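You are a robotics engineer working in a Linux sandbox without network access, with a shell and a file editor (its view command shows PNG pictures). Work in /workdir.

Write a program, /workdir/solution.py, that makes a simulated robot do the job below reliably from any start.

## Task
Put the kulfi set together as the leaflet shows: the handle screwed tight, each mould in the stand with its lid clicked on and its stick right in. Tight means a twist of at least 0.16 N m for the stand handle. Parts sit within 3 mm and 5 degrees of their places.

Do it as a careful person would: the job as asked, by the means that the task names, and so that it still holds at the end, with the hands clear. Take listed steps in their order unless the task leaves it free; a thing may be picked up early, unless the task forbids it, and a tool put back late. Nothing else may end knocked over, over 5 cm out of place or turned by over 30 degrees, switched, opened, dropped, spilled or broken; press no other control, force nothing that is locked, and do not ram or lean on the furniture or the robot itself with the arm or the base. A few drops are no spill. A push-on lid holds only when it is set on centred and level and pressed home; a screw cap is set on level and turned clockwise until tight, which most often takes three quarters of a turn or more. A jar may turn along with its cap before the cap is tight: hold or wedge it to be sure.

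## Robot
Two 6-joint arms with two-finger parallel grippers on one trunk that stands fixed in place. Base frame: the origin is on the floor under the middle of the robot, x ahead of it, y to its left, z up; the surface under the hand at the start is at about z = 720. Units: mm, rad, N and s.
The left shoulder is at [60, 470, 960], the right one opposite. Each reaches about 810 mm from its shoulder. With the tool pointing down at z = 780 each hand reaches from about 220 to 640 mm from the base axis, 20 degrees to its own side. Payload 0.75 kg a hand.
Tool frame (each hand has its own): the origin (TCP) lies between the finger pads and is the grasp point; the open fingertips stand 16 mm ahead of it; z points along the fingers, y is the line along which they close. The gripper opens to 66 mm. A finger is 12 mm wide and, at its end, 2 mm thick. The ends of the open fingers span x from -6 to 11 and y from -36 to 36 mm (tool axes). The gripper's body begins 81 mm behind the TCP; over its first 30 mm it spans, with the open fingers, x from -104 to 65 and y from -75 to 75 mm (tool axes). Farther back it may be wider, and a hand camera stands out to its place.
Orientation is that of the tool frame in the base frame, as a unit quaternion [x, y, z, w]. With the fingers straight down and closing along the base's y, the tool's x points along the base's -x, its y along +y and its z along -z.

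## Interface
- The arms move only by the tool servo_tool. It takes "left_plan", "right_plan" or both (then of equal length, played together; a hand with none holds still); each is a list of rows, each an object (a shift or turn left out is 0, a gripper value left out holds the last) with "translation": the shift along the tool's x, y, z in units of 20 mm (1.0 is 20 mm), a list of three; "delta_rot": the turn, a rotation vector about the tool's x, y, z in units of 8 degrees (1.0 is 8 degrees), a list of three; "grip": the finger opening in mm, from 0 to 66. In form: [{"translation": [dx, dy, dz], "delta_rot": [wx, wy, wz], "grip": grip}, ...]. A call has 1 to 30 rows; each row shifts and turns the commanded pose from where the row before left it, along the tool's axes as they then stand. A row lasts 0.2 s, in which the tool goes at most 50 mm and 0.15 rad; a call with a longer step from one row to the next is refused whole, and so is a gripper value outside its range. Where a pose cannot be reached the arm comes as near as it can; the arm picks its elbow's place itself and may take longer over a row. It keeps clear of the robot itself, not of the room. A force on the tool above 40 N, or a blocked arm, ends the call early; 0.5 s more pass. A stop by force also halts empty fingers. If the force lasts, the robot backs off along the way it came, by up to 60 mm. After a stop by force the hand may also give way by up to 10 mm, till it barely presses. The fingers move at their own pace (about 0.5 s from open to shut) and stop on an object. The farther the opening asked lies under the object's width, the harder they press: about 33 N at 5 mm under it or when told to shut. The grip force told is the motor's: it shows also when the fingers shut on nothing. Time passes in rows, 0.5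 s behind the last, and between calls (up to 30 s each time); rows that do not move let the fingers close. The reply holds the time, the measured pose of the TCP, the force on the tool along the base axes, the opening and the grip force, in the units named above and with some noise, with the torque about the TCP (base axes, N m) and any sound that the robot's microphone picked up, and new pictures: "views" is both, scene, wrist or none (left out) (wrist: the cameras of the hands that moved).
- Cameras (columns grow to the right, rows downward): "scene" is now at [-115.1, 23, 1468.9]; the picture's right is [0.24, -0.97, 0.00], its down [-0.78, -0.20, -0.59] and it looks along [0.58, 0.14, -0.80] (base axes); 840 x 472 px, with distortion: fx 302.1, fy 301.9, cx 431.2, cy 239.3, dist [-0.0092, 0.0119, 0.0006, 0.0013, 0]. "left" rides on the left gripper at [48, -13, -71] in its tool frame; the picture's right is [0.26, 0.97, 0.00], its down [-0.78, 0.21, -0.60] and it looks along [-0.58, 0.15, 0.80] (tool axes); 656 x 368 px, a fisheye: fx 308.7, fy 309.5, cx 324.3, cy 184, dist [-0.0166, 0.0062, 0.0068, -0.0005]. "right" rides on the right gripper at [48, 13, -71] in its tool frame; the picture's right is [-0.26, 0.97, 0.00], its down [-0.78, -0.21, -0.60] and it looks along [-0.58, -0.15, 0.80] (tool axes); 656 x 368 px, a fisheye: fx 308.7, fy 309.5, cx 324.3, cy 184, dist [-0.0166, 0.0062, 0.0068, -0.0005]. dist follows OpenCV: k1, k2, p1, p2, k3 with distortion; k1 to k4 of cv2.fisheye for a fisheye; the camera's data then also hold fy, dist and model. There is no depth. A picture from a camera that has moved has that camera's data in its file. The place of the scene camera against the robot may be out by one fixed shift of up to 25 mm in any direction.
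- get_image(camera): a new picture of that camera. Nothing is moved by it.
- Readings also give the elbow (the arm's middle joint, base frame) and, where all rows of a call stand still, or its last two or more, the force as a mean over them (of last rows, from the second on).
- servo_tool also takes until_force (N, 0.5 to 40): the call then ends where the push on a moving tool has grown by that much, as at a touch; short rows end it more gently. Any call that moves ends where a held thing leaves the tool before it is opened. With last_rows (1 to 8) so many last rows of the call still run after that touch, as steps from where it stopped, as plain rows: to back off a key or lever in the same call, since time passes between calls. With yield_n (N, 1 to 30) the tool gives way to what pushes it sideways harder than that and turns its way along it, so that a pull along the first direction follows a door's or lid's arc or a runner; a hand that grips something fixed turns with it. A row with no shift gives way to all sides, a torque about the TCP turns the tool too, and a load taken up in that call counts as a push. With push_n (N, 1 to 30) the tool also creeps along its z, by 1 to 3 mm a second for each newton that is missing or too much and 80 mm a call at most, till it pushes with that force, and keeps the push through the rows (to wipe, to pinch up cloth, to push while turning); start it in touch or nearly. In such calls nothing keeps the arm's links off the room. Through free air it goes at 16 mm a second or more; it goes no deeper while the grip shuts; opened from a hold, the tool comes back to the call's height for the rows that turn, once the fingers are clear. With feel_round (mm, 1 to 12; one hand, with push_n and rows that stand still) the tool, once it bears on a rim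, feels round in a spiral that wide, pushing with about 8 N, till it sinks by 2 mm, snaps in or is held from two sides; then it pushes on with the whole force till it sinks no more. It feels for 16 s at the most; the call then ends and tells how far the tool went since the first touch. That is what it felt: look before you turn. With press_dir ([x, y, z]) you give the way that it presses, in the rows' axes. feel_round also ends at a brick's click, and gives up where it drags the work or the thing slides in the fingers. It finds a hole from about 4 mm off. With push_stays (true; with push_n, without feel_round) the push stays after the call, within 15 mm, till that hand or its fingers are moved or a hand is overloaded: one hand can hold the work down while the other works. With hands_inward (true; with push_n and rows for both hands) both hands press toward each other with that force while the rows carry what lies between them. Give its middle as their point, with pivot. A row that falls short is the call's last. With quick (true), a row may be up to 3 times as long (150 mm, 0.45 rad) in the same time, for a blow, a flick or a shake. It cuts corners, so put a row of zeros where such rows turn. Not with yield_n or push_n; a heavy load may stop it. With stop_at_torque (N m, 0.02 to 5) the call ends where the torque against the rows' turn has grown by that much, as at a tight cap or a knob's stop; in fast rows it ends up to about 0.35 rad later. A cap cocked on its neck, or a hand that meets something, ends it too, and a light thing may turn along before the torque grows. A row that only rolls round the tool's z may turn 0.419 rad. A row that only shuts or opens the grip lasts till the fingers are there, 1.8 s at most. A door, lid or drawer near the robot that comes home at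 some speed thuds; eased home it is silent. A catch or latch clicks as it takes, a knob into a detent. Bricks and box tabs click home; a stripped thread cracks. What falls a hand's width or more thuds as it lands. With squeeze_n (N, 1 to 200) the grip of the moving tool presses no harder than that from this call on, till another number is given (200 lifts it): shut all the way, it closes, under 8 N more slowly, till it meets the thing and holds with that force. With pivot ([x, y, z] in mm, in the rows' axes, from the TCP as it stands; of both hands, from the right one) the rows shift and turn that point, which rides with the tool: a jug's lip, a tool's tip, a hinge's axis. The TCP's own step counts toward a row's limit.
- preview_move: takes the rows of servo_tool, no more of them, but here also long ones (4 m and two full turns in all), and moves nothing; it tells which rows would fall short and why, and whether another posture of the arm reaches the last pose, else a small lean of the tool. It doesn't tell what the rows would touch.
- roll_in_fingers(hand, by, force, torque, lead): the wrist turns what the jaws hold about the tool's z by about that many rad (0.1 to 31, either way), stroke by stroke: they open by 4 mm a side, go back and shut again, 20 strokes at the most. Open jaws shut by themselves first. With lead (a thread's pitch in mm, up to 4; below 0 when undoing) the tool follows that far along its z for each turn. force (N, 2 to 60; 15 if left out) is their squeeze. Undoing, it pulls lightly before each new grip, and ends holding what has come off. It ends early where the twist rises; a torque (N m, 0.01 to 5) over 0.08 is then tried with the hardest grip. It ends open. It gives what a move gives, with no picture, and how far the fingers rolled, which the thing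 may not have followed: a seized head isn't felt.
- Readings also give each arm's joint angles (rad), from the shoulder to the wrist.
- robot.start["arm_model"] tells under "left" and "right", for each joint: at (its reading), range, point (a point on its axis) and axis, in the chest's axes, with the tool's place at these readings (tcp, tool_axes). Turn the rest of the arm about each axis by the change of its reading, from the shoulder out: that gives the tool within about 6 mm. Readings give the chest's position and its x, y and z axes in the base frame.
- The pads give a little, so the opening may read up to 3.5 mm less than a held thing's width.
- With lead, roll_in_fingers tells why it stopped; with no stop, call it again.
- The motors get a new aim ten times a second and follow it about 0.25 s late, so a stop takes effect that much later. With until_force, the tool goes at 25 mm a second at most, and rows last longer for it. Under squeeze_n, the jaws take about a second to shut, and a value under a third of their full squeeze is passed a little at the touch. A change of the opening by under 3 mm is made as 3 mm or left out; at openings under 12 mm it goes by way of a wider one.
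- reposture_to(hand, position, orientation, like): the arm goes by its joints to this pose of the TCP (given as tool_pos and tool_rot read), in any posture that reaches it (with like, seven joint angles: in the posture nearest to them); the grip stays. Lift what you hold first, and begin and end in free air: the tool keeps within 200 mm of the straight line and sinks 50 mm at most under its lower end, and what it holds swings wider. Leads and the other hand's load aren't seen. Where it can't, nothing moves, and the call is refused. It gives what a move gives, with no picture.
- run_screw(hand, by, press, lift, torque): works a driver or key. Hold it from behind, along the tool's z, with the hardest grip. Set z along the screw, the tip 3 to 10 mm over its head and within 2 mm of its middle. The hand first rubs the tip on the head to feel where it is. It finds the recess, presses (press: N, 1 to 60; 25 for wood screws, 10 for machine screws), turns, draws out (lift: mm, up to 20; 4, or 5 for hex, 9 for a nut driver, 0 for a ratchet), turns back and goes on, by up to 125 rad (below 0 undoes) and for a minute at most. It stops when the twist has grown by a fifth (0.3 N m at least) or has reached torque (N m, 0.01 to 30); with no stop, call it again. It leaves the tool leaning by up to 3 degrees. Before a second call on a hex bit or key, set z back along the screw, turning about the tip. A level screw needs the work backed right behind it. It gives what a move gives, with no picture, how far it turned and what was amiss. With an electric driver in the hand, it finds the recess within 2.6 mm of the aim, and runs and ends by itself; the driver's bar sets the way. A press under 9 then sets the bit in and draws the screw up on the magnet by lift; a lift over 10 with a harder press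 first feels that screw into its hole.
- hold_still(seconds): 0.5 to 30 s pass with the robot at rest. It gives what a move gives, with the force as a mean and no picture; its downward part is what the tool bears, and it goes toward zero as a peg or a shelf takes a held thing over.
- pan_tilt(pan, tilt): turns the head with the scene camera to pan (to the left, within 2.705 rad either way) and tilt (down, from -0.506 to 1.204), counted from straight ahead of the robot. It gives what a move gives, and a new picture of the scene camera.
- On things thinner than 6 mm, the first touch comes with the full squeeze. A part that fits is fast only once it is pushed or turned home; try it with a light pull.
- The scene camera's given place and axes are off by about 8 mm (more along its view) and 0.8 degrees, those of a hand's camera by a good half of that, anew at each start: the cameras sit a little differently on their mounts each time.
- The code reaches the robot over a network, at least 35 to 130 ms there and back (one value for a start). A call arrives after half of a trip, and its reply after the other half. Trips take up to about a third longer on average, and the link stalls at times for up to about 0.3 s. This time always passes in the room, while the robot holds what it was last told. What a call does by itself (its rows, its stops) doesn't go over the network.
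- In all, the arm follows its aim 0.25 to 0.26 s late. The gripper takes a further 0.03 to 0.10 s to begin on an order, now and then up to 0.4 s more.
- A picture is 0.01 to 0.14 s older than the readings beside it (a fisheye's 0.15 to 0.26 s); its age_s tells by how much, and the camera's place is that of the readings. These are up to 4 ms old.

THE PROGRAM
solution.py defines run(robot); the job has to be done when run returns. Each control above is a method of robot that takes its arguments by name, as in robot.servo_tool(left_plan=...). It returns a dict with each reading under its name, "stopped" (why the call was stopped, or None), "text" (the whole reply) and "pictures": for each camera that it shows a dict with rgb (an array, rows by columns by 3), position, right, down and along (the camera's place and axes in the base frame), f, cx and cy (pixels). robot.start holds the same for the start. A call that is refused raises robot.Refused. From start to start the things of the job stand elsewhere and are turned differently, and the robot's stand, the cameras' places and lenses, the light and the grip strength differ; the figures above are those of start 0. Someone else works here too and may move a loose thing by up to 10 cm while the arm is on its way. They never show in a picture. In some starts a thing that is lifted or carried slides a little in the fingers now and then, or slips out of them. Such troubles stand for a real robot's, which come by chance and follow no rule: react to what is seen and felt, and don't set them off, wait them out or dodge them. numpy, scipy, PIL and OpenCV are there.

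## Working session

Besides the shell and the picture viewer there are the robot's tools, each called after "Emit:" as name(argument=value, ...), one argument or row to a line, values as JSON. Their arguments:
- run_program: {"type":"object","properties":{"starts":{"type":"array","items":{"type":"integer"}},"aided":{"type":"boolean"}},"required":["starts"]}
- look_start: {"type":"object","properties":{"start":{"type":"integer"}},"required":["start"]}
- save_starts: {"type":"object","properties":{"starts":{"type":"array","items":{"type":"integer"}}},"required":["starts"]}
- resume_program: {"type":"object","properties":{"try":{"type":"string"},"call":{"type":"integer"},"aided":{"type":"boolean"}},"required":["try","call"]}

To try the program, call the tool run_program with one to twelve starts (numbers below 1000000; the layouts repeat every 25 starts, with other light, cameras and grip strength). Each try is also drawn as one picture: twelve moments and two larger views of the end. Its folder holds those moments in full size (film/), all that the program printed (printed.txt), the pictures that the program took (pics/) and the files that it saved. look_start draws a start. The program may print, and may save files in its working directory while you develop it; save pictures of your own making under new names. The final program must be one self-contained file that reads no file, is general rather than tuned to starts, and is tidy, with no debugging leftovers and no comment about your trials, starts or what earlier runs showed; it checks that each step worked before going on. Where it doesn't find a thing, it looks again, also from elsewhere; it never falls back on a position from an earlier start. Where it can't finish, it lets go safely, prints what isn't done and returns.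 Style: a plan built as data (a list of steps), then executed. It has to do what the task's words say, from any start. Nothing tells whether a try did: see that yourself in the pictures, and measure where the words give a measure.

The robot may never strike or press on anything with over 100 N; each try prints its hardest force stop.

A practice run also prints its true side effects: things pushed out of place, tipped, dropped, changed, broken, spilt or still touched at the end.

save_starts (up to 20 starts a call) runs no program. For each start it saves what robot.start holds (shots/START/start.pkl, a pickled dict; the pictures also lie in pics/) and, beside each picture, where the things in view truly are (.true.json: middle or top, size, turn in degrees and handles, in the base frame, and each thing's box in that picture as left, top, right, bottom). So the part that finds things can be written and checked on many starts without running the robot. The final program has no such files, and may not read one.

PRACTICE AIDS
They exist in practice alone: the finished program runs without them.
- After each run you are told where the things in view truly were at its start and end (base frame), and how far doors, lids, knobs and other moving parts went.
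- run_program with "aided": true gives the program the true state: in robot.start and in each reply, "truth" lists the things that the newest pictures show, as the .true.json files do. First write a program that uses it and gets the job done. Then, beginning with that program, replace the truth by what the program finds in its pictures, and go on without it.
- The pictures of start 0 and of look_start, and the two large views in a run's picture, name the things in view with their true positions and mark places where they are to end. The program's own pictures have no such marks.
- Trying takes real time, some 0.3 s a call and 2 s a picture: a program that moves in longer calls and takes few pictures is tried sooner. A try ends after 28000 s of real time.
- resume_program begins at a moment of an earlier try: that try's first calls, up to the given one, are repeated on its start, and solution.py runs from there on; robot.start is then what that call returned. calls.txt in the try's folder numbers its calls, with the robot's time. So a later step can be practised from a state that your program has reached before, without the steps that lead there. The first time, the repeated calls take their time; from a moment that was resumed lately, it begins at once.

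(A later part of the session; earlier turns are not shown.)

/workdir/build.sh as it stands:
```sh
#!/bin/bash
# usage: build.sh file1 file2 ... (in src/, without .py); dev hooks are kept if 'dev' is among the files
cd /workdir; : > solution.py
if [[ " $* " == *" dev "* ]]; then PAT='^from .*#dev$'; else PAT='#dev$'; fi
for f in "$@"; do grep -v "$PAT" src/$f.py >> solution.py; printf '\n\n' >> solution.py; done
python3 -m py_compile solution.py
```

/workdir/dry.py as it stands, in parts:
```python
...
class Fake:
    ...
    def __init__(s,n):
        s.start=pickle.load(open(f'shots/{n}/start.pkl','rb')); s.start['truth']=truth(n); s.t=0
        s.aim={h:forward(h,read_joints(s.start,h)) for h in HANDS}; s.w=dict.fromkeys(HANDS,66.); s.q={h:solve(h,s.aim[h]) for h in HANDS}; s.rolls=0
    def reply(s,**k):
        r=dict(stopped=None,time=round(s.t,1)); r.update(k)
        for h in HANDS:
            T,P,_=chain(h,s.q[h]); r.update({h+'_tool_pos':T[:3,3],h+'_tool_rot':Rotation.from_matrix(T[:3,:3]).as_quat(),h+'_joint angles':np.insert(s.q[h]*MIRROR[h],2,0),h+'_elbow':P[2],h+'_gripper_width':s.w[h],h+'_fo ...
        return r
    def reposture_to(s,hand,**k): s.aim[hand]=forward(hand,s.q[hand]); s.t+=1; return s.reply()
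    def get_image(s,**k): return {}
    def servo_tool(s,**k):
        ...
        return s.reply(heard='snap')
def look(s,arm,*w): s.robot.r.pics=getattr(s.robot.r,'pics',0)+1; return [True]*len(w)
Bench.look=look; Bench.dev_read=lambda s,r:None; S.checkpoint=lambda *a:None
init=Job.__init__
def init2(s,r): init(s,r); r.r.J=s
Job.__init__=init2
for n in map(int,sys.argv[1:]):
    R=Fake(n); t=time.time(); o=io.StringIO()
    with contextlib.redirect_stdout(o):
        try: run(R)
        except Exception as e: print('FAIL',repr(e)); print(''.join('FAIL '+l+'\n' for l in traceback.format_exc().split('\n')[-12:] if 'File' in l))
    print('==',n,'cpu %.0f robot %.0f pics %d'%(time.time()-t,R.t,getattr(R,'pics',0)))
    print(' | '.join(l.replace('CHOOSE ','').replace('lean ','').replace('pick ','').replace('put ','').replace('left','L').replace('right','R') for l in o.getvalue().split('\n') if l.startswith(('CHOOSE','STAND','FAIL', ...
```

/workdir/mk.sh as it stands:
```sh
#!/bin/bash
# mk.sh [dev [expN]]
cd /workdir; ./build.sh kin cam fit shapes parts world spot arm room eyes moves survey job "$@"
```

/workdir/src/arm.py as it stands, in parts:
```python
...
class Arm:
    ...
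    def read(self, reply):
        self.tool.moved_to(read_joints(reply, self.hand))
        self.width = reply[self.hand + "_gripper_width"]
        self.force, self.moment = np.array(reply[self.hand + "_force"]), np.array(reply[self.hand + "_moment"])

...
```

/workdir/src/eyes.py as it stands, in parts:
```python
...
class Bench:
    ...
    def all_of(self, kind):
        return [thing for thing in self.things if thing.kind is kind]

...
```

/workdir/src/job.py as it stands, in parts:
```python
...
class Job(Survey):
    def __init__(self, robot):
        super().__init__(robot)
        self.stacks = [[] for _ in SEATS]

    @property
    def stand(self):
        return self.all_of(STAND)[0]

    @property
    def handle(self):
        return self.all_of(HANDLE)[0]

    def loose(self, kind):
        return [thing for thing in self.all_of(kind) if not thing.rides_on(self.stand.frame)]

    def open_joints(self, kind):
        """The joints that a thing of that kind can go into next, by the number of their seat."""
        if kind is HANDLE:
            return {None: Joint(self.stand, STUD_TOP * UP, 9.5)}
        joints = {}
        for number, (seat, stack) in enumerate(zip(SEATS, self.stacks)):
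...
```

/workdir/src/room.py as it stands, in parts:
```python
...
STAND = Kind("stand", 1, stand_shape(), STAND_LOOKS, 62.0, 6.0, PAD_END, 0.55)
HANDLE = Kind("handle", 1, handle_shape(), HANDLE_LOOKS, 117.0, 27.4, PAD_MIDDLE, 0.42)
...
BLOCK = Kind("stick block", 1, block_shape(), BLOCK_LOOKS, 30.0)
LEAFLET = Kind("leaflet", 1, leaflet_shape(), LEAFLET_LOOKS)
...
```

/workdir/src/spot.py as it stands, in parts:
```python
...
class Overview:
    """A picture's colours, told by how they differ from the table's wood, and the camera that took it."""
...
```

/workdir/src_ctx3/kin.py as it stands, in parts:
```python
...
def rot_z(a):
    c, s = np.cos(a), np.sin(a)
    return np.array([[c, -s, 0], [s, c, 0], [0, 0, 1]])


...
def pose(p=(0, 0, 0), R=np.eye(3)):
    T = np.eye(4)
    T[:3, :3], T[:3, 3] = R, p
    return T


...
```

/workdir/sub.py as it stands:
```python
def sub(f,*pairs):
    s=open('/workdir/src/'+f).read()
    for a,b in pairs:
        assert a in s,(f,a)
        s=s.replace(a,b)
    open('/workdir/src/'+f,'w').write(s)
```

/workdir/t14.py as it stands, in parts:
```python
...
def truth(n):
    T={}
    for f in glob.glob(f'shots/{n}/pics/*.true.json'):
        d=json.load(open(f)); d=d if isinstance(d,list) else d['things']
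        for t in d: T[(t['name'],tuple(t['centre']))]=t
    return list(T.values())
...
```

Emit:
run_program(
  starts=[25,32,39],
  aided=true,
)

```text
start 25: the program crashed; ended at 0 s after 0 calls; force stops 0; side effects: none; picture: runs/021_start25/film.png
truly, at the start (base frame, mm): kulfi stand middle [466.0, 189.0, 754.0], turned -113.0 degrees; kulfi mould middle [270.0, 291.0, 765.0], turned 1.0 degrees; kulfi stick middle [603.0, 35.0, 785.0], turned -121.0 degrees; kulfi mould middle [276.0, 373.0, 765.0], turned 137.0 degrees; kulfi stick middle [578.0, -8.0, 785.0], turned -121.0 degrees; kulfi mould middle [392.0, 331.0, 765.0], turned -141.0 degrees; kulfi stick middle [552.0, -51.0, 785.0], turned -121.0 degrees; kulfi mould middle [349.0, 504.0, 765.0], turned 122.0 degrees; kulfi stick middle [525.0, -92.0, 785.0], turned -121.0 degrees; mould lid middle [269.0, 37.0, 731.0], turned -55.0 degrees; mould lid middle [286.0, -73.0, 731.0], turned -88.0 degrees; mould lid middle [400.0, 4.0, 731.0], turned -97.0 degrees; mould lid middle [412.0, -134.0, 731.0], turned -80.0 degrees; stand handle middle [540.0, 377.0, 785.0], turned -69.0 degrees; stick block middle [565.0, -28.0, 740.0], turned -121.0 degrees
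truly, at the end (base frame, mm): kulfi stand middle [466.0, 189.0, 754.0], turned -113.0 degrees; kulfi mould middle [270.0, 291.0, 765.0], turned 1.0 degrees; kulfi stick middle [603.0, 35.0, 785.0], turned -121.0 degrees; kulfi mould middle [276.0, 373.0, 765.0], turned 137.0 degrees; kulfi stick middle [578.0, -8.0, 785.0], turned -121.0 degrees; kulfi mould middle [392.0, 331.0, 765.0], turned -141.0 degrees; kulfi stick middle [552.0, -51.0, 785.0], turned -121.0 degrees; kulfi mould middle [349.0, 504.0, 765.0], turned 122.0 degrees; kulfi stick middle [525.0, -92.0, 785.0], turned -121.0 degrees; mould lid middle [269.0, 37.0, 731.0], turned -55.0 degrees; mould lid middle [286.0, -73.0, 731.0], turned -88.0 degrees; mould lid middle [400.0, 4.0, 731.0], turned -97.0 degrees; mould lid middle [412.0, -134.0, 731.0], turned -80.0 degrees; stand handle middle [540.0, 377.0, 785.0], turned -69.0 degrees; stick block middle [565.0, -28.0, 740.0], turned -121.0 degrees

Traceback (most recent call last):
  File "solution.py", line 2050, in run
    try: _run(robot)
         ~~~~^^^^^^^
  File "solution.py", line 1990, in run
    job = Job(robot)
  File "solution.py", line 1591, in __init__
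    super().__init__(robot)
    ~~~~~~~~~~~~~~~~^^^^^^^
  File "solution.py", line 1484, in __init__
    super().__init__(robot)
    ~~~~~~~~~~~~~~~~^^^^^^^
  File "solution.py", line 1330, in __init__
    super().__init__(robot)
    ~~~~~~~~~~~~~~~~^^^^^^^
  File "solution.py", line 1197, in __init__
    self.inventory = [Thing(self.world, kind) for kind in KINDS for _ in range(kind.count)]
                                                                         ~~~~~^^^^^^^^^^^^
TypeError: 'builtin_function_or_method' object cannot be interpreted as an integer

start 32: the program crashed; ended at 0 s after 0 calls; force stops 0; side effects: none; picture: runs/021_start32/film.png
truly, at the start (base frame, mm): kulfi stand middle [457.0, -30.0, 754.0], turned -77.0 degrees; kulfi mould middle [414.0, 156.0, 765.0], turned 72.0 degrees; kulfi stick middle [604.0, -166.0, 785.0], turned -98.0 degrees; kulfi mould middle [344.0, 168.0, 765.0], turned -15.0 degrees; kulfi stick middle [597.0, -215.0, 785.0], turned -98.0 degrees; kulfi mould middle [582.0, 155.0, 765.0], turned 43.0 degrees; kulfi stick middle [590.0, -265.0, 785.0], turned -98.0 degrees; kulfi mould middle [393.0, 283.0, 765.0], turned -150.0 degrees; kulfi stick middle [582.0, -313.0, 785.0], turned -98.0 degrees; mould lid middle [341.0, -164.0, 731.0], turned -73.0 degrees; mould lid middle [343.0, -276.0, 731.0], turned -79.0 degrees; mould lid middle [435.0, -213.0, 731.0], turned -92.0 degrees; mould lid middle [500.0, -301.0, 731.0], turned -80.0 degrees; stand handle middle [590.0, 32.0, 785.0], turned -78.0 degrees; stick block middle [593.0, -239.0, 740.0], turned -98.0 degrees
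truly, at the end (base frame, mm): kulfi stand middle [457.0, -30.0, 754.0], turned -77.0 degrees; kulfi mould middle [414.0, 156.0, 765.0], turned 72.0 degrees; kulfi stick middle [604.0, -166.0, 785.0], turned -98.0 degrees; kulfi mould middle [344.0, 168.0, 765.0], turned -15.0 degrees; kulfi stick middle [597.0, -215.0, 785.0], turned -98.0 degrees; kulfi mould middle [582.0, 155.0, 765.0], turned 43.0 degrees; kulfi stick middle [590.0, -265.0, 785.0], turned -98.0 degrees; kulfi mould middle [393.0, 283.0, 765.0], turned -150.0 degrees; kulfi stick middle [582.0, -313.0, 785.0], turned -98.0 degrees; mould lid middle [341.0, -164.0, 731.0], turned -73.0 degrees; mould lid middle [343.0, -276.0, 731.0], turned -79.0 degrees; mould lid middle [435.0, -213.0, 731.0], turned -92.0 degrees; mould lid middle [500.0, -301.0, 731.0], turned -80.0 degrees; stand handle middle [590.0, 32.0, 785.0], turned -78.0 degrees; stick block middle [593.0, -239.0, 740.0], turned -98.0 degrees

Traceback (most recent call last):
  File "solution.py", line 2050, in run
    try: _run(robot)
         ~~~~^^^^^^^
  File "solution.py", line 1990, in run
    job = Job(robot)
  File "solution.py", line 1591, in __init__
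    super().__init__(robot)
    ~~~~~~~~~~~~~~~~^^^^^^^
  File "solution.py", line 1484, in __init__
    super().__init__(robot)
    ~~~~~~~~~~~~~~~~^^^^^^^
  File "solution.py", line 1330, in __init__
    super().__init__(robot)
    ~~~~~~~~~~~~~~~~^^^^^^^
  File "solution.py", line 1197, in __init__
    self.inventory = [Thing(self.world, kind) for kind in KINDS for _ in range(kind.count)]
                                                                         ~~~~~^^^^^^^^^^^^
TypeError: 'builtin_function_or_method' object cannot be interpreted as an integer

start 39: the program crashed; ended at 0 s after 0 calls; force stops 0; side effects: none; picture: runs/021_start39/film.png
truly, at the start (base frame, mm): kulfi stand middle [459.0, 73.0, 754.0], turned 154.0 degrees; kulfi mould middle [314.0, 286.0, 765.0], turned 68.0 degrees; kulfi stick middle [506.0, -83.0, 785.0], turned -83.0 degrees; kulfi mould middle [343.0, 402.0, 765.0], turned 143.0 degrees; kulfi stick middle [512.0, -133.0, 785.0], turned -83.0 degrees; kulfi mould middle [306.0, 172.0, 765.0], turned -99.0 degrees; kulfi stick middle [518.0, -182.0, 785.0], turned -83.0 degrees; kulfi mould middle [472.0, 292.0, 765.0], turned 54.0 degrees; kulfi stick middle [522.0, -231.0, 785.0], turned -83.0 degrees; mould lid middle [303.0, -56.0, 731.0], turned -64.0 degrees; mould lid middle [260.0, -153.0, 731.0], turned -77.0 degrees; mould lid middle [423.0, -78.0, 731.0], turned -108.0 degrees; mould lid middle [366.0, -176.0, 731.0], turned -84.0 degrees; stand handle middle [557.0, 250.0, 785.0], turned -114.0 degrees; stick block middle [515.0, -156.0, 740.0], turned -83.0 degrees; leaflet middle [716.0, 43.0, 853.0], turned -97.0 degrees
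truly, at the end (base frame, mm): kulfi stand middle [459.0, 73.0, 754.0], turned 154.0 degrees; kulfi mould middle [314.0, 286.0, 765.0], turned 68.0 degrees; kulfi stick middle [506.0, -83.0, 785.0], turned -83.0 degrees; kulfi mould middle [343.0, 402.0, 765.0], turned 143.0 degrees; kulfi stick middle [512.0, -133.0, 785.0], turned -83.0 degrees; kulfi mould middle [306.0, 172.0, 765.0], turned -99.0 degrees; kulfi stick middle [518.0, -182.0, 785.0], turned -83.0 degrees; kulfi mould middle [472.0, 292.0, 765.0], turned 54.0 degrees; kulfi stick middle [522.0, -231.0, 785.0], turned -83.0 degrees; mould lid middle [303.0, -56.0, 731.0], turned -64.0 degrees; mould lid middle [260.0, -153.0, 731.0], turned -77.0 degrees; mould lid middle [423.0, -78.0, 731.0], turned -108.0 degrees; mould lid middle [366.0, -176.0, 731.0], turned -84.0 degrees; stand handle middle [557.0, 250.0, 785.0], turned -114.0 degrees; stick block middle [515.0, -156.0, 740.0], turned -83.0 degrees; leaflet middle [716.0, 43.0, 853.0], turned -97.0 degrees

Traceback (most recent call last):
  File "solution.py", line 2050, in run
    try: _run(robot)
         ~~~~^^^^^^^
  File "solution.py", line 1990, in run
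    job = Job(robot)
  File "solution.py", line 1591, in __init__
    super().__init__(robot)
    ~~~~~~~~~~~~~~~~^^^^^^^
  File "solution.py", line 1484, in __init__
    super().__init__(robot)
    ~~~~~~~~~~~~~~~~^^^^^^^
  File "solution.py", line 1330, in __init__
    super().__init__(robot)
    ~~~~~~~~~~~~~~~~^^^^^^^
  File "solution.py", line 1197, in __init__
    self.inventory = [Thing(self.world, kind) for kind in KINDS for _ in range(kind.count)]
                                                                         ~~~~~^^^^^^^^^^^^
TypeError: 'builtin_function_or_method' object cannot be interpreted as an integer
```

```bash
cd /workdir && sed -i 's/KINDS/TRUE_KINDS/g' src/dev.py && python3 - <<'EOF'
import sys; sys.path.insert(0,'/workdir')
from sub import sub
sub('job.py',('''    @property
    def stand(self):
        return self.all_of(STAND)[0]

    @property
    def handle(self):
        return self.all_of(HANDLE)[0]

''',''))
s=open('dry.py').read()
s=s.replace("def get_image(s,**k): return {}","def get_image(s,camera): return dict(pictures={camera:s.start['pictures'][camera]})\n    def pan_tilt(s,**k): return s.reply()")
s=s.replace("def look(s,arm,*w): s.robot.r.pics=getattr(s.robot.r,'pics',0)+1; return [True]*len(w)",'''def look(s,arm,*w):
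    s.robot.r.pics=getattr(s.robot.r,'pics',0)+1
    for t in w: t.seen=True
    return [True]*len(w)
def spot(s,look,places,count=8):
    out=[]
    for t in R.start['truth']:
        k={**TRUE_KINDS,'stick block':BLOCK,'leaflet':LEAFLET}.get(t['name'])
        if k and look is k.looks[0]:
            T=pose([*t['centre'][:2],720],rot_z(np.radians(t['yaw']+90*(k is LEAFLET))))@pose([-96*(k is LEAFLET),0,0])@look.rest; out.append((0.9,T))
    return out or [(0.9,pose([760,0,720]))]*(look is LEAFLET.looks[0])
Overview.spot=spot; import builtins; S.print=print=builtins.print; run=S._run''')
s=s.replace("s.start['truth']=truth(n)","s.start['truth']=list({(t['name'],tuple(t['centre'])):t for m in (n%25,n%25+25,n%25+50) for t in truth(m)}.values())")
s=s.replace("'FAIL','TROUBLE'","'FAIL','TROUBLE','Not done'")
open('dry.py','w').write(s)
EOF
./mk.sh dev; (python3 dry.py 0 1 2 3 4 5 6 7 8 9 > /tmp/d1.txt & python3 dry.py 10 11 12 13 14 15 16 17 18 19 > /tmp/d2.txt; wait; cat /tmp/d1.txt /tmp/d2.txt | cut -c1-900)
```

```text
== 0 cpu 31 robot 714 pics 140
handle L 12 0.0 0.0 | mould L 24 0.8 0.3 | mould L 24 1.0 0.4 | STAND [466. 189.] [0.   0.   2.09] 10.0 [] | mould L 24 1.0 0.5 | mould L 24 1.0 0.6 | mould L 24 1.0 0.6 | mould L 24 1.0 0.6 | mould L 24 1.0 0.6 | lid L 12 0.0 0.0 | lid L 12 0.1 0.2 | lid L 0 0.1 0.3 | lid L 45 1.9 4.7 | STAND [466.17 188.86] [-110.   -190.53   -0.79] 10.0 [] | lid R 12 0.1 0.0 | stick R 24 0.1 0.0 | stick R 24 0.8 0.1 | stick L 35 1.3 0.6 | stick R 45 1.3 1.7 | STAND [356.34  -1.84] [ 0.    0.   -1.57] 10.0 [] | stick R 35 1.3 0.6
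== 1 cpu 28 robot 527 pics 100
handle L 12 0.0 0.0 | mould L 24 0.6 0.3 | mould L 24 0.7 0.4 | mould L 24 1.0 0.7 | STAND [402.  41.] [ 0.    0.   -2.62] 10.0 [] | mould L 24 1.0 0.1 | mould L 24 1.0 0.2 | lid R 12 0.0 0.0 | lid R 12 0.1 0.6 | lid R 35 1.3 1.5 | STAND [401.87  40.78] [-20.71 -77.27  -2.62] 10.0 [] | lid R 0 0.0 0.0 | lid R 0 3.7 0.1 | TROUBLE 244 t 513.0 click lid 4 on: the R arm finds no free way | TROUBLE 246 t 515.8 click lid 4 on: the R arm finds no free way | TROUBLE 248 t 518.6 click lid 4 on: the R arm finds no free way | TROUBLE 250 t 521.4 click lid 4 on: the R arm finds no free way | TROUBLE 252 t 524.2 click lid 4 on: the R arm finds no free way | TROUBLE 254 t 527.0 click lid 4 on: the R arm finds no free way | Not done: click lid 4 on; stick 1 in; stick 2 in; stick 3 in; stick 4 in; take the hands clear
== 2 cpu 26 robot 748 pics 150
STAND [489. -39.] [-72.5  125.57  -0.79] 10.0 ['mould'] | handle L 24 0.1 0.0 | mould R 24 0.1 0.2 | mould L 24 0.3 0.3 | mould L 24 0.7 0.6 | STAND [416.53  86.57] [0.   0.   1.83] 10.0 [] | mould L 24 0.7 0.3 | mould L 24 0.8 0.4 | mould L 24 0.8 0.4 | lid L 24 0.2 0.2 | lid R 12 0.2 0.6 | lid R 35 1.3 1.0 | STAND [416.69  86.42] [-55.   -95.26  -2.36] 10.0 [] | lid R 0 0.0 0.1 | lid R 12 0.7 0.0 | stick R 0 0.1 0.0 | stick R 12 0.1 0.0 | stick R 35 1.2 2.1 | STAND [361.39  -9.2 ] [-12.5  -21.65   2.62] 10.0 [] | stick R 0 0.1 0.0 | stick R 0 0.0 0.1
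== 3 cpu 24 robot 777 pics 148
STAND [488. -33.] [-110.    0.    0.] 10.0 [] | handle L 65 4.0 3.4 | STAND [378.18 -32.85] [ 0. 50.  0.] 10.0 [] | handle L 65 4.0 3.4 | mould L 24 0.2 0.2 | mould L 24 0.2 0.3 | mould L 24 0.4 1.5 | STAND [378.08  17.15] [ 6.47 24.15  2.62] 10.0 [] | mould L 24 0.4 0.2 | mould L 24 0.5 0.3 | lid R 12 0.1 0.0 | lid R 12 0.1 0.9 | lid L 12 1.0 0.1 | lid R 35 1.3 0.9 | STAND [384.85  41.27] [-12.94 -48.3   -1.31] 10.0 [] | lid R 0 0.0 0.0 | stick R 12 0.1 0.0 | stick R 24 0.1 0.1 | stick R 35 0.7 1.1 | STAND [371.31  -7.17] [-12.5  -21.65  -2.62] 10.0 [] | stick R 24 0.2 0.0 | stick R 24 0.1 0.1
== 4 cpu 33 robot 783 pics 150
STAND [482. -86.] [-125.57   72.5     0.  ] 10.0 ['mould'] | handle L 35 1.3 0.1 | mould L 24 0.1 0.2 | mould L 24 0.1 0.5 | mould L 24 0.4 0.5 | mould R 55 3.0 2.5 | STAND [356.59 -13.42] [ 0.    0.   -2.88] 10.0 [] | mould L 24 0.7 0.1 | lid R 0 0.0 0.0 | lid R 0 0.0 0.3 | lid R 0 0.0 0.9 | lid R -12 0.6 inf | STAND [356.8  -13.47] [ 0.    0.   -2.09] 10.0 [] | lid R 0 0.2 0.1 | stick R 12 0.0 0.0 | stick R 12 0.0 0.0 | stick R -12 0.7 1.8 | STAND [357.1  -13.88] [ 0.    0.   -3.14] 10.0 [] | stick R 0 0.1 0.0 | stick R 12 0.0 0.0
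== 5 cpu 28 robot 782 pics 150
STAND [480. -99.] [-127.28  127.28    0.26] 10.0 ['mould'] | handle L 24 0.1 0.0 | mould L 24 0.1 0.3 | mould L 24 0.4 0.6 | mould L 24 0.6 0.6 | STAND [352.81  28.41] [ -6.47 -24.15   2.36] 10.0 [] | mould L 24 0.6 0.2 | mould L 24 0.7 0.2 | lid R 0 0.0 0.0 | lid R 12 0.2 0.1 | lid R 12 0.3 1.1 | STAND [346.77   4.32] [ -0.   -25.    -2.36] 10.0 [] | lid R 0 0.0 0.0 | lid R 0 0.3 0.1 | stick R 12 0.0 0.0 | stick R 24 0.1 0.1 | stick R 35 0.4 1.1 | stick R 35 0.3 3.9 | STAND [347.22 -20.76] [ 0.    0.   -1.57] 10.0 [] | stick R 35 0.3 0.6
== 6 cpu 26 robot 714 pics 144
STAND [509.  46.] [-28.47 106.25   0.  ] 10.0 [] | handle L 12 0.0 0.0 | mould L 24 0.4 0.3 | mould L 24 0.6 0.6 | mould L 24 0.6 0.6 | STAND [480.68 152.05] [  6.47 -24.15   2.36] 10.0 [] | mould L 24 0.6 0.2 | mould L 24 0.9 0.2 | lid L 12 0.0 0.0 | lid L 24 0.1 0.0 | lid R 35 1.2 0.8 | STAND [487.53 128.13] [-155.56 -155.56   -1.05] 10.0 [] | lid R 0 0.1 0.0 | lid R 35 2.2 0.8 | stick R 0 0.1 0.0 | stick R 12 0.0 0.1 | stick R 0 0.1 0.5 | stick R -12 0.8 1.5 | STAND [331.71 -27.74] [ 0.    0.   -1.57] 10.0 [] | stick R 12 0.0 0.1
== 7 cpu 25 robot 746 pics 144
STAND [457. -30.] [-77.78  77.78  -0.26] 10.0 [] | handle L 35 1.1 0.3 | mould L 24 0.1 0.3 | mould L 24 0.4 0.6 | mould L 24 0.7 0.6 | STAND [379.39  47.82] [25.    0.   -2.36] 10.0 [] | mould L 24 0.7 0.2 | mould L 24 0.7 0.2 | lid R 12 0.0 0.0 | lid R 12 0.1 0.6 | lid L 35 1.2 0.8 | STAND [404.12  47.47] [-40.   -69.28  -2.88] 10.0 [] | lid R 0 0.0 0.1 | lid R 0 0.0 0.1 | stick R 12 0.0 0.0 | stick R 12 0.0 0.0 | stick R 35 0.7 1.7 | STAND [363.76 -22.33] [0.   0.   2.88] 10.0 [] | stick R 24 0.2 0.0 | stick R 24 0.2 0.1
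== 8 cpu 24 robot 718 pics 140
handle L 24 0.3 0.0 | mould L 24 0.1 0.1 | mould L 24 0.4 0.2 | mould L 24 0.7 2.7 | STAND [451.  64.] [-17.68  17.68   2.62] 10.0 [] | mould L 24 0.7 0.2 | mould L 24 0.8 0.3 | lid L 24 0.1 0.1 | lid R 24 0.4 0.0 | lid R 35 1.2 0.1 | STAND [433.44  81.52] [ -90.   -155.88   -0.52] 10.0 [] | lid R 0 0.0 0.2 | lid R 12 0.3 0.3 | stick R 12 0.0 0.0 | stick R 24 0.1 0.4 | stick R 24 0.3 0.6 | stick R 35 0.4 3.8 | STAND [343.71 -74.54] [ 0.    0.   -1.31] 10.0 [] | stick R 35 0.4 0.9
== 9 cpu 26 robot 712 pics 144
STAND [454.  -2.] [-40.    69.28   0.26] 10.0 [] | handle L 12 0.0 0.0 | mould R 24 0.1 0.3 | mould L 24 0.4 0.3 | mould L 24 0.7 0.6 | STAND [414.17  67.05] [0.   0.   2.09] 10.0 [] | mould L 24 0.7 0.2 | mould L 24 1.0 0.3 | mould L 24 1.0 0.3 | lid L 24 0.1 0.1 | lid R 12 0.0 0.2 | lid R 35 1.3 0.1 | STAND [414.52  67.1 ] [ -72.5  -125.57   -0.26] 10.0 [] | lid R 0 0.0 0.3 | lid R 12 0.8 0.2 | stick R 12 0.0 0.0 | stick R 12 0.0 0.2 | stick R 12 0.0 0.2 | stick R 12 0.7 3.4 | STAND [342.24 -58.66] [ 0.    0.   -1.57] 10.0 [] | stick R 24 0.1 0.4
== 10 cpu 26 robot 752 pics 144
STAND [487. -18.] [-106.25  -28.47   -0.52] 10.0 [] | handle L 45 1.4 0.7 | mould L 24 0.4 0.0 | mould L 24 0.1 0.2 | mould R 24 0.5 0.3 | mould L 45 1.6 3.6 | STAND [380.98 -46.32] [-12.94  48.3    1.57] 10.0 [] | mould L 24 0.7 0.2 | lid R 12 0.0 0.0 | lid R 0 0.0 0.1 | lid R 35 1.2 1.4 | STAND [367.41   2.14] [-12.5  -21.65  -2.88] 10.0 [] | lid R 0 0.0 0.1 | lid R 0 0.0 0.1 | stick R 12 0.1 0.0 | stick R 12 0.0 0.0 | stick R 35 0.8 1.6 | STAND [354.78 -19.28] [0.   0.   2.88] 10.0 [] | stick R 24 0.1 0.0 | stick R 24 0.1 0.1
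== 11 cpu 23 robot 714 pics 140
handle L 12 0.0 0.0 | mould L 24 0.5 0.2 | mould L 24 0.5 0.4 | mould R 35 1.0 0.4 | STAND [427.  50.] [-6.47 24.15  2.36] 10.0 [] | mould L 24 0.7 0.2 | mould L 24 0.7 0.3 | lid R 12 0.0 0.5 | lid R 35 1.2 0.1 | STAND [420.86  74.08] [-40.   -69.28   2.88] 10.0 [] | lid R 12 0.0 0.0 | lid R 12 0.1 0.7 | lid R 12 0.2 0.8 | stick R 35 0.8 0.5 | stick R 45 1.4 1.0 | stick R 45 1.7 1.4 | STAND [381.09   4.93] [-20.71 -77.27   1.31] 10.0 [] | stick R 45 1.7 1.5 | stick R 65 4.1 2.8 | stick R 65 4.1 2.8
== 12 cpu 23 robot 719 pics 144
STAND [481.  12.] [-55.    95.26  -0.79] 10.0 [] | handle L 12 0.0 0.0 | mould L 24 0.1 0.3 | mould R 35 0.4 0.2 | mould L 24 0.5 0.5 | mould L -12 0.6 inf | STAND [426.07 107.04] [ 0.    0.   -1.83] 10.0 [] | mould L 24 0.7 0.4 | lid L 12 0.0 0.0 | lid R 24 0.1 0.2 | lid R 35 1.2 0.1 | STAND [426.28 107.12] [ -37.53 -140.06   -2.09] 10.0 [] | lid R 12 0.0 0.0 | lid R 0 0.0 0.1 | stick R 35 0.4 0.6 | stick R 35 0.8 0.6 | stick R 35 1.3 1.6 | STAND [388.08 -33.54] [ 0.    0.   -3.14] 10.0 [] | stick R 35 1.3 0.6 | stick R 45 1.5 1.5 | stick R 45 1.5 1.5
== 13 cpu 26 robot 754 pics 150
STAND [511. -18.] [-77.78  77.78  -0.52] 10.0 ['mould'] | handle L 12 0.0 0.0 | mould R 24 0.1 0.0 | mould L 24 0.2 0.3 | mould L 24 0.7 0.6 | STAND [433.31  59.9 ] [-6.47 24.15  2.09] 10.0 [] | mould L 24 0.7 0.3 | mould L 24 1.0 0.3 | mould L 24 1.0 0.3 | lid L 24 0.6 0.1 | lid R 24 0.7 0.0 | lid R 35 1.2 0.1 | STAND [427.15  84.26] [ -72.5  -125.57   -0.52] 10.0 [] | lid R 0 0.0 0.2 | lid R 0 0.2 0.3 | stick R 0 0.1 0.0 | stick R 12 0.0 0.1 | stick R 0 0.1 0.1 | stick R 12 0.0 3.7 | STAND [354.89 -41.47] [ 0.    0.   -1.83] 10.0 [] | stick R 12 0.0 0.1
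== 14 cpu 25 robot 704 pics 140
handle L 12 0.0 0.0 | mould L 24 0.6 0.1 | mould L 24 0.7 0.2 | mould L 24 1.0 2.3 | STAND [459.  73.] [-12.5   21.65   2.62] 10.0 [] | mould L 24 1.0 0.2 | mould L 24 1.0 0.3 | mould L 24 1.0 0.3 | lid L 12 0.0 0.0 | lid R 24 0.4 0.2 | lid L 35 1.5 0.7 | STAND [446.84  94.63] [-102.53 -102.53   -2.62] 10.0 [] | lid R 0 0.0 0.1 | lid R 0 0.5 0.1 | stick R 12 0.1 0.0 | stick R 0 0.1 0.0 | stick R 35 0.7 1.9 | STAND [344.    -8.27] [0.   0.   2.88] 10.0 [] | stick R 12 0.0 0.0 | stick R 24 0.1 0.1
== 15 cpu 23 robot 756 pics 150
handle R 45 1.5 1.0 | STAND [465. -92.] [-72.5  125.57   0.52] 10.0 ['mould'] | handle L 12 0.0 0.0 | mould L 24 0.1 0.2 | mould L 24 0.1 0.2 | mould R 35 1.3 0.6 | STAND [392.6   33.71] [0.   0.   3.14] 10.0 [] | mould L 24 0.7 0.1 | mould L 35 0.9 1.0 | lid R 12 0.0 0.0 | lid R 12 0.3 0.2 | lid R 45 1.6 1.4 | STAND [392.63  33.52] [-56.57 -56.57  -2.36] 10.0 [] | lid R 0 0.0 0.0 | lid R 0 0.2 0.2 | stick R 12 0.1 0.0 | stick R 0 0.0 0.1 | stick R 0 0.1 0.5 | stick R -12 0.9 2.5 | STAND [335.93 -23.36] [ 0.    0.   -1.57] 10.0 [] | stick R 0 0.0 0.1
== 16 cpu 28 robot 777 pics 144
handle L 35 0.9 0.4 | mould L 24 0.4 0.0 | mould R 35 0.8 1.2 | STAND [ 357. -123.] [-37.53 140.06  -2.88] 10.0 [] | mould L 24 0.4 0.3 | mould L 24 0.7 0.6 | mould L 24 0.7 0.6 | mould L 12 0.0 2.1 | STAND [319.58  17.03] [ 0.    0.   -0.52] 10.0 [] | mould L 12 0.0 2.1 | lid R 0 0.0 0.0 | lid R 0 0.2 0.1 | lid R 35 1.3 1.0 | STAND [319.73  17.14] [ 0.    0.   -2.88] 10.0 [] | lid R 0 0.2 0.1 | lid R 24 1.0 0.0 | stick R 12 0.0 0.0 | stick R 12 0.0 0.0 | stick R 24 0.2 3.4 | STAND [319.89  16.99] [ 0.    0.   -3.14] 10.0 [] | stick R 12 0.0 0.0 | stick R 12 0.0 0.0
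== 17 cpu 25 robot 733 pics 144
STAND [489.  58.] [-140.06   37.53   -0.26] 10.0 [] | handle L 35 1.2 0.6 | mould L 24 0.2 0.6 | mould L 24 0.4 0.6 | mould L 24 0.7 0.7 | STAND [349.03  95.4 ] [ 0.    0.   -1.57] 10.0 [] | mould L 24 0.7 0.6 | mould L 35 0.9 1.2 | lid R 12 0.0 0.1 | lid R 24 0.8 0.1 | lid L 35 0.9 0.9 | STAND [348.86  95.63] [  -0.   -110.      2.62] 10.0 [] | lid R 0 0.0 0.1 | lid R 12 0.1 0.0 | stick R 12 0.0 0.0 | stick R 12 0.0 0.0 | stick R 35 0.6 1.8 | STAND [349.12 -14.32] [ 0.    0.   -2.88] 10.0 [] | stick R 24 0.1 0.0 | stick R 35 0.3 0.6
== 18 cpu 24 robot 742 pics 144
STAND [573.  94.] [-55.    95.26   0.  ] 10.0 [] | handle L 24 0.1 0.0 | mould L 24 0.2 0.3 | mould L 24 0.7 0.5 | mould L 24 0.7 0.7 | STAND [518.22 189.15] [-12.94 -48.3   -2.62] 10.0 [] | mould L 24 0.7 0.1 | mould L 24 0.8 0.1 | lid L 12 0.0 0.0 | lid L 35 0.9 0.7 | STAND [504.94 140.71] [-127.28 -127.28   -0.52] 10.0 [] | lid R 12 0.0 0.0 | lid R 12 0.0 0.3 | lid R 24 0.6 0.4 | stick R 35 0.4 0.5 | stick R 35 0.8 0.6 | stick R 35 1.2 0.8 | stick R 45 1.5 inf | STAND [377.92  13.37] [  6.47 -24.15   2.62] 10.0 [] | stick R 45 1.5 1.5
== 19 cpu 29 robot 704 pics 150
STAND [589.  35.] [-212.5    56.94    0.52] 10.0 ['mould'] | handle L 12 0.0 0.0 | mould L 24 0.1 0.5 | mould L 24 0.6 0.5 | mould L 24 0.6 0.7 | STAND [376.48  91.85] [0.   0.   1.83] 10.0 [] | mould L 24 0.6 0.5 | mould L 24 0.7 0.6 | mould L 24 0.7 0.6 | lid R 12 0.0 0.3 | lid R 24 0.5 0.3 | lid L 35 1.1 0.8 | STAND [376.27  92.02] [ -28.47 -106.25    2.36] 10.0 [] | lid R 0 0.0 0.0 | lid R 12 0.1 0.1 | stick R 12 0.0 0.0 | stick R 12 0.0 0.1 | stick R 24 0.1 1.3 | STAND [347.91 -14.27] [ 0.    0.   -2.62] 10.0 [] | stick R 12 0.1 0.0 | stick R 24 0.1 0.1
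```

```bash
cd /workdir && wc -l src/*.py && cat mk.sh
```

```text
   187 src/arm.py
   130 src/arm_old.py
    71 src/cam.py
    55 src/dev.py
    38 src/exp0.py
    29 src/exp1.py
    12 src/exp10.py
    48 src/exp2.py
    96 src/exp3.py
    43 src/exp4.py
    32 src/exp5.py
    22 src/exp6.py
    25 src/exp7.py
    14 src/exp8.py
    13 src/exp9.py
   101 src/eyes.py
   226 src/fit.py
   417 src/job.py
   142 src/kin.py
   188 src/moves.py
    59 src/parts.py
   156 src/room.py
    78 src/shapes.py
   105 src/spot.py
    97 src/survey.py
   150 src/world.py
  2534 total
#!/bin/bash
# mk.sh [dev [expN]]
cd /workdir; ./build.sh kin cam fit shapes parts world spot arm room eyes moves survey job "$@"
```

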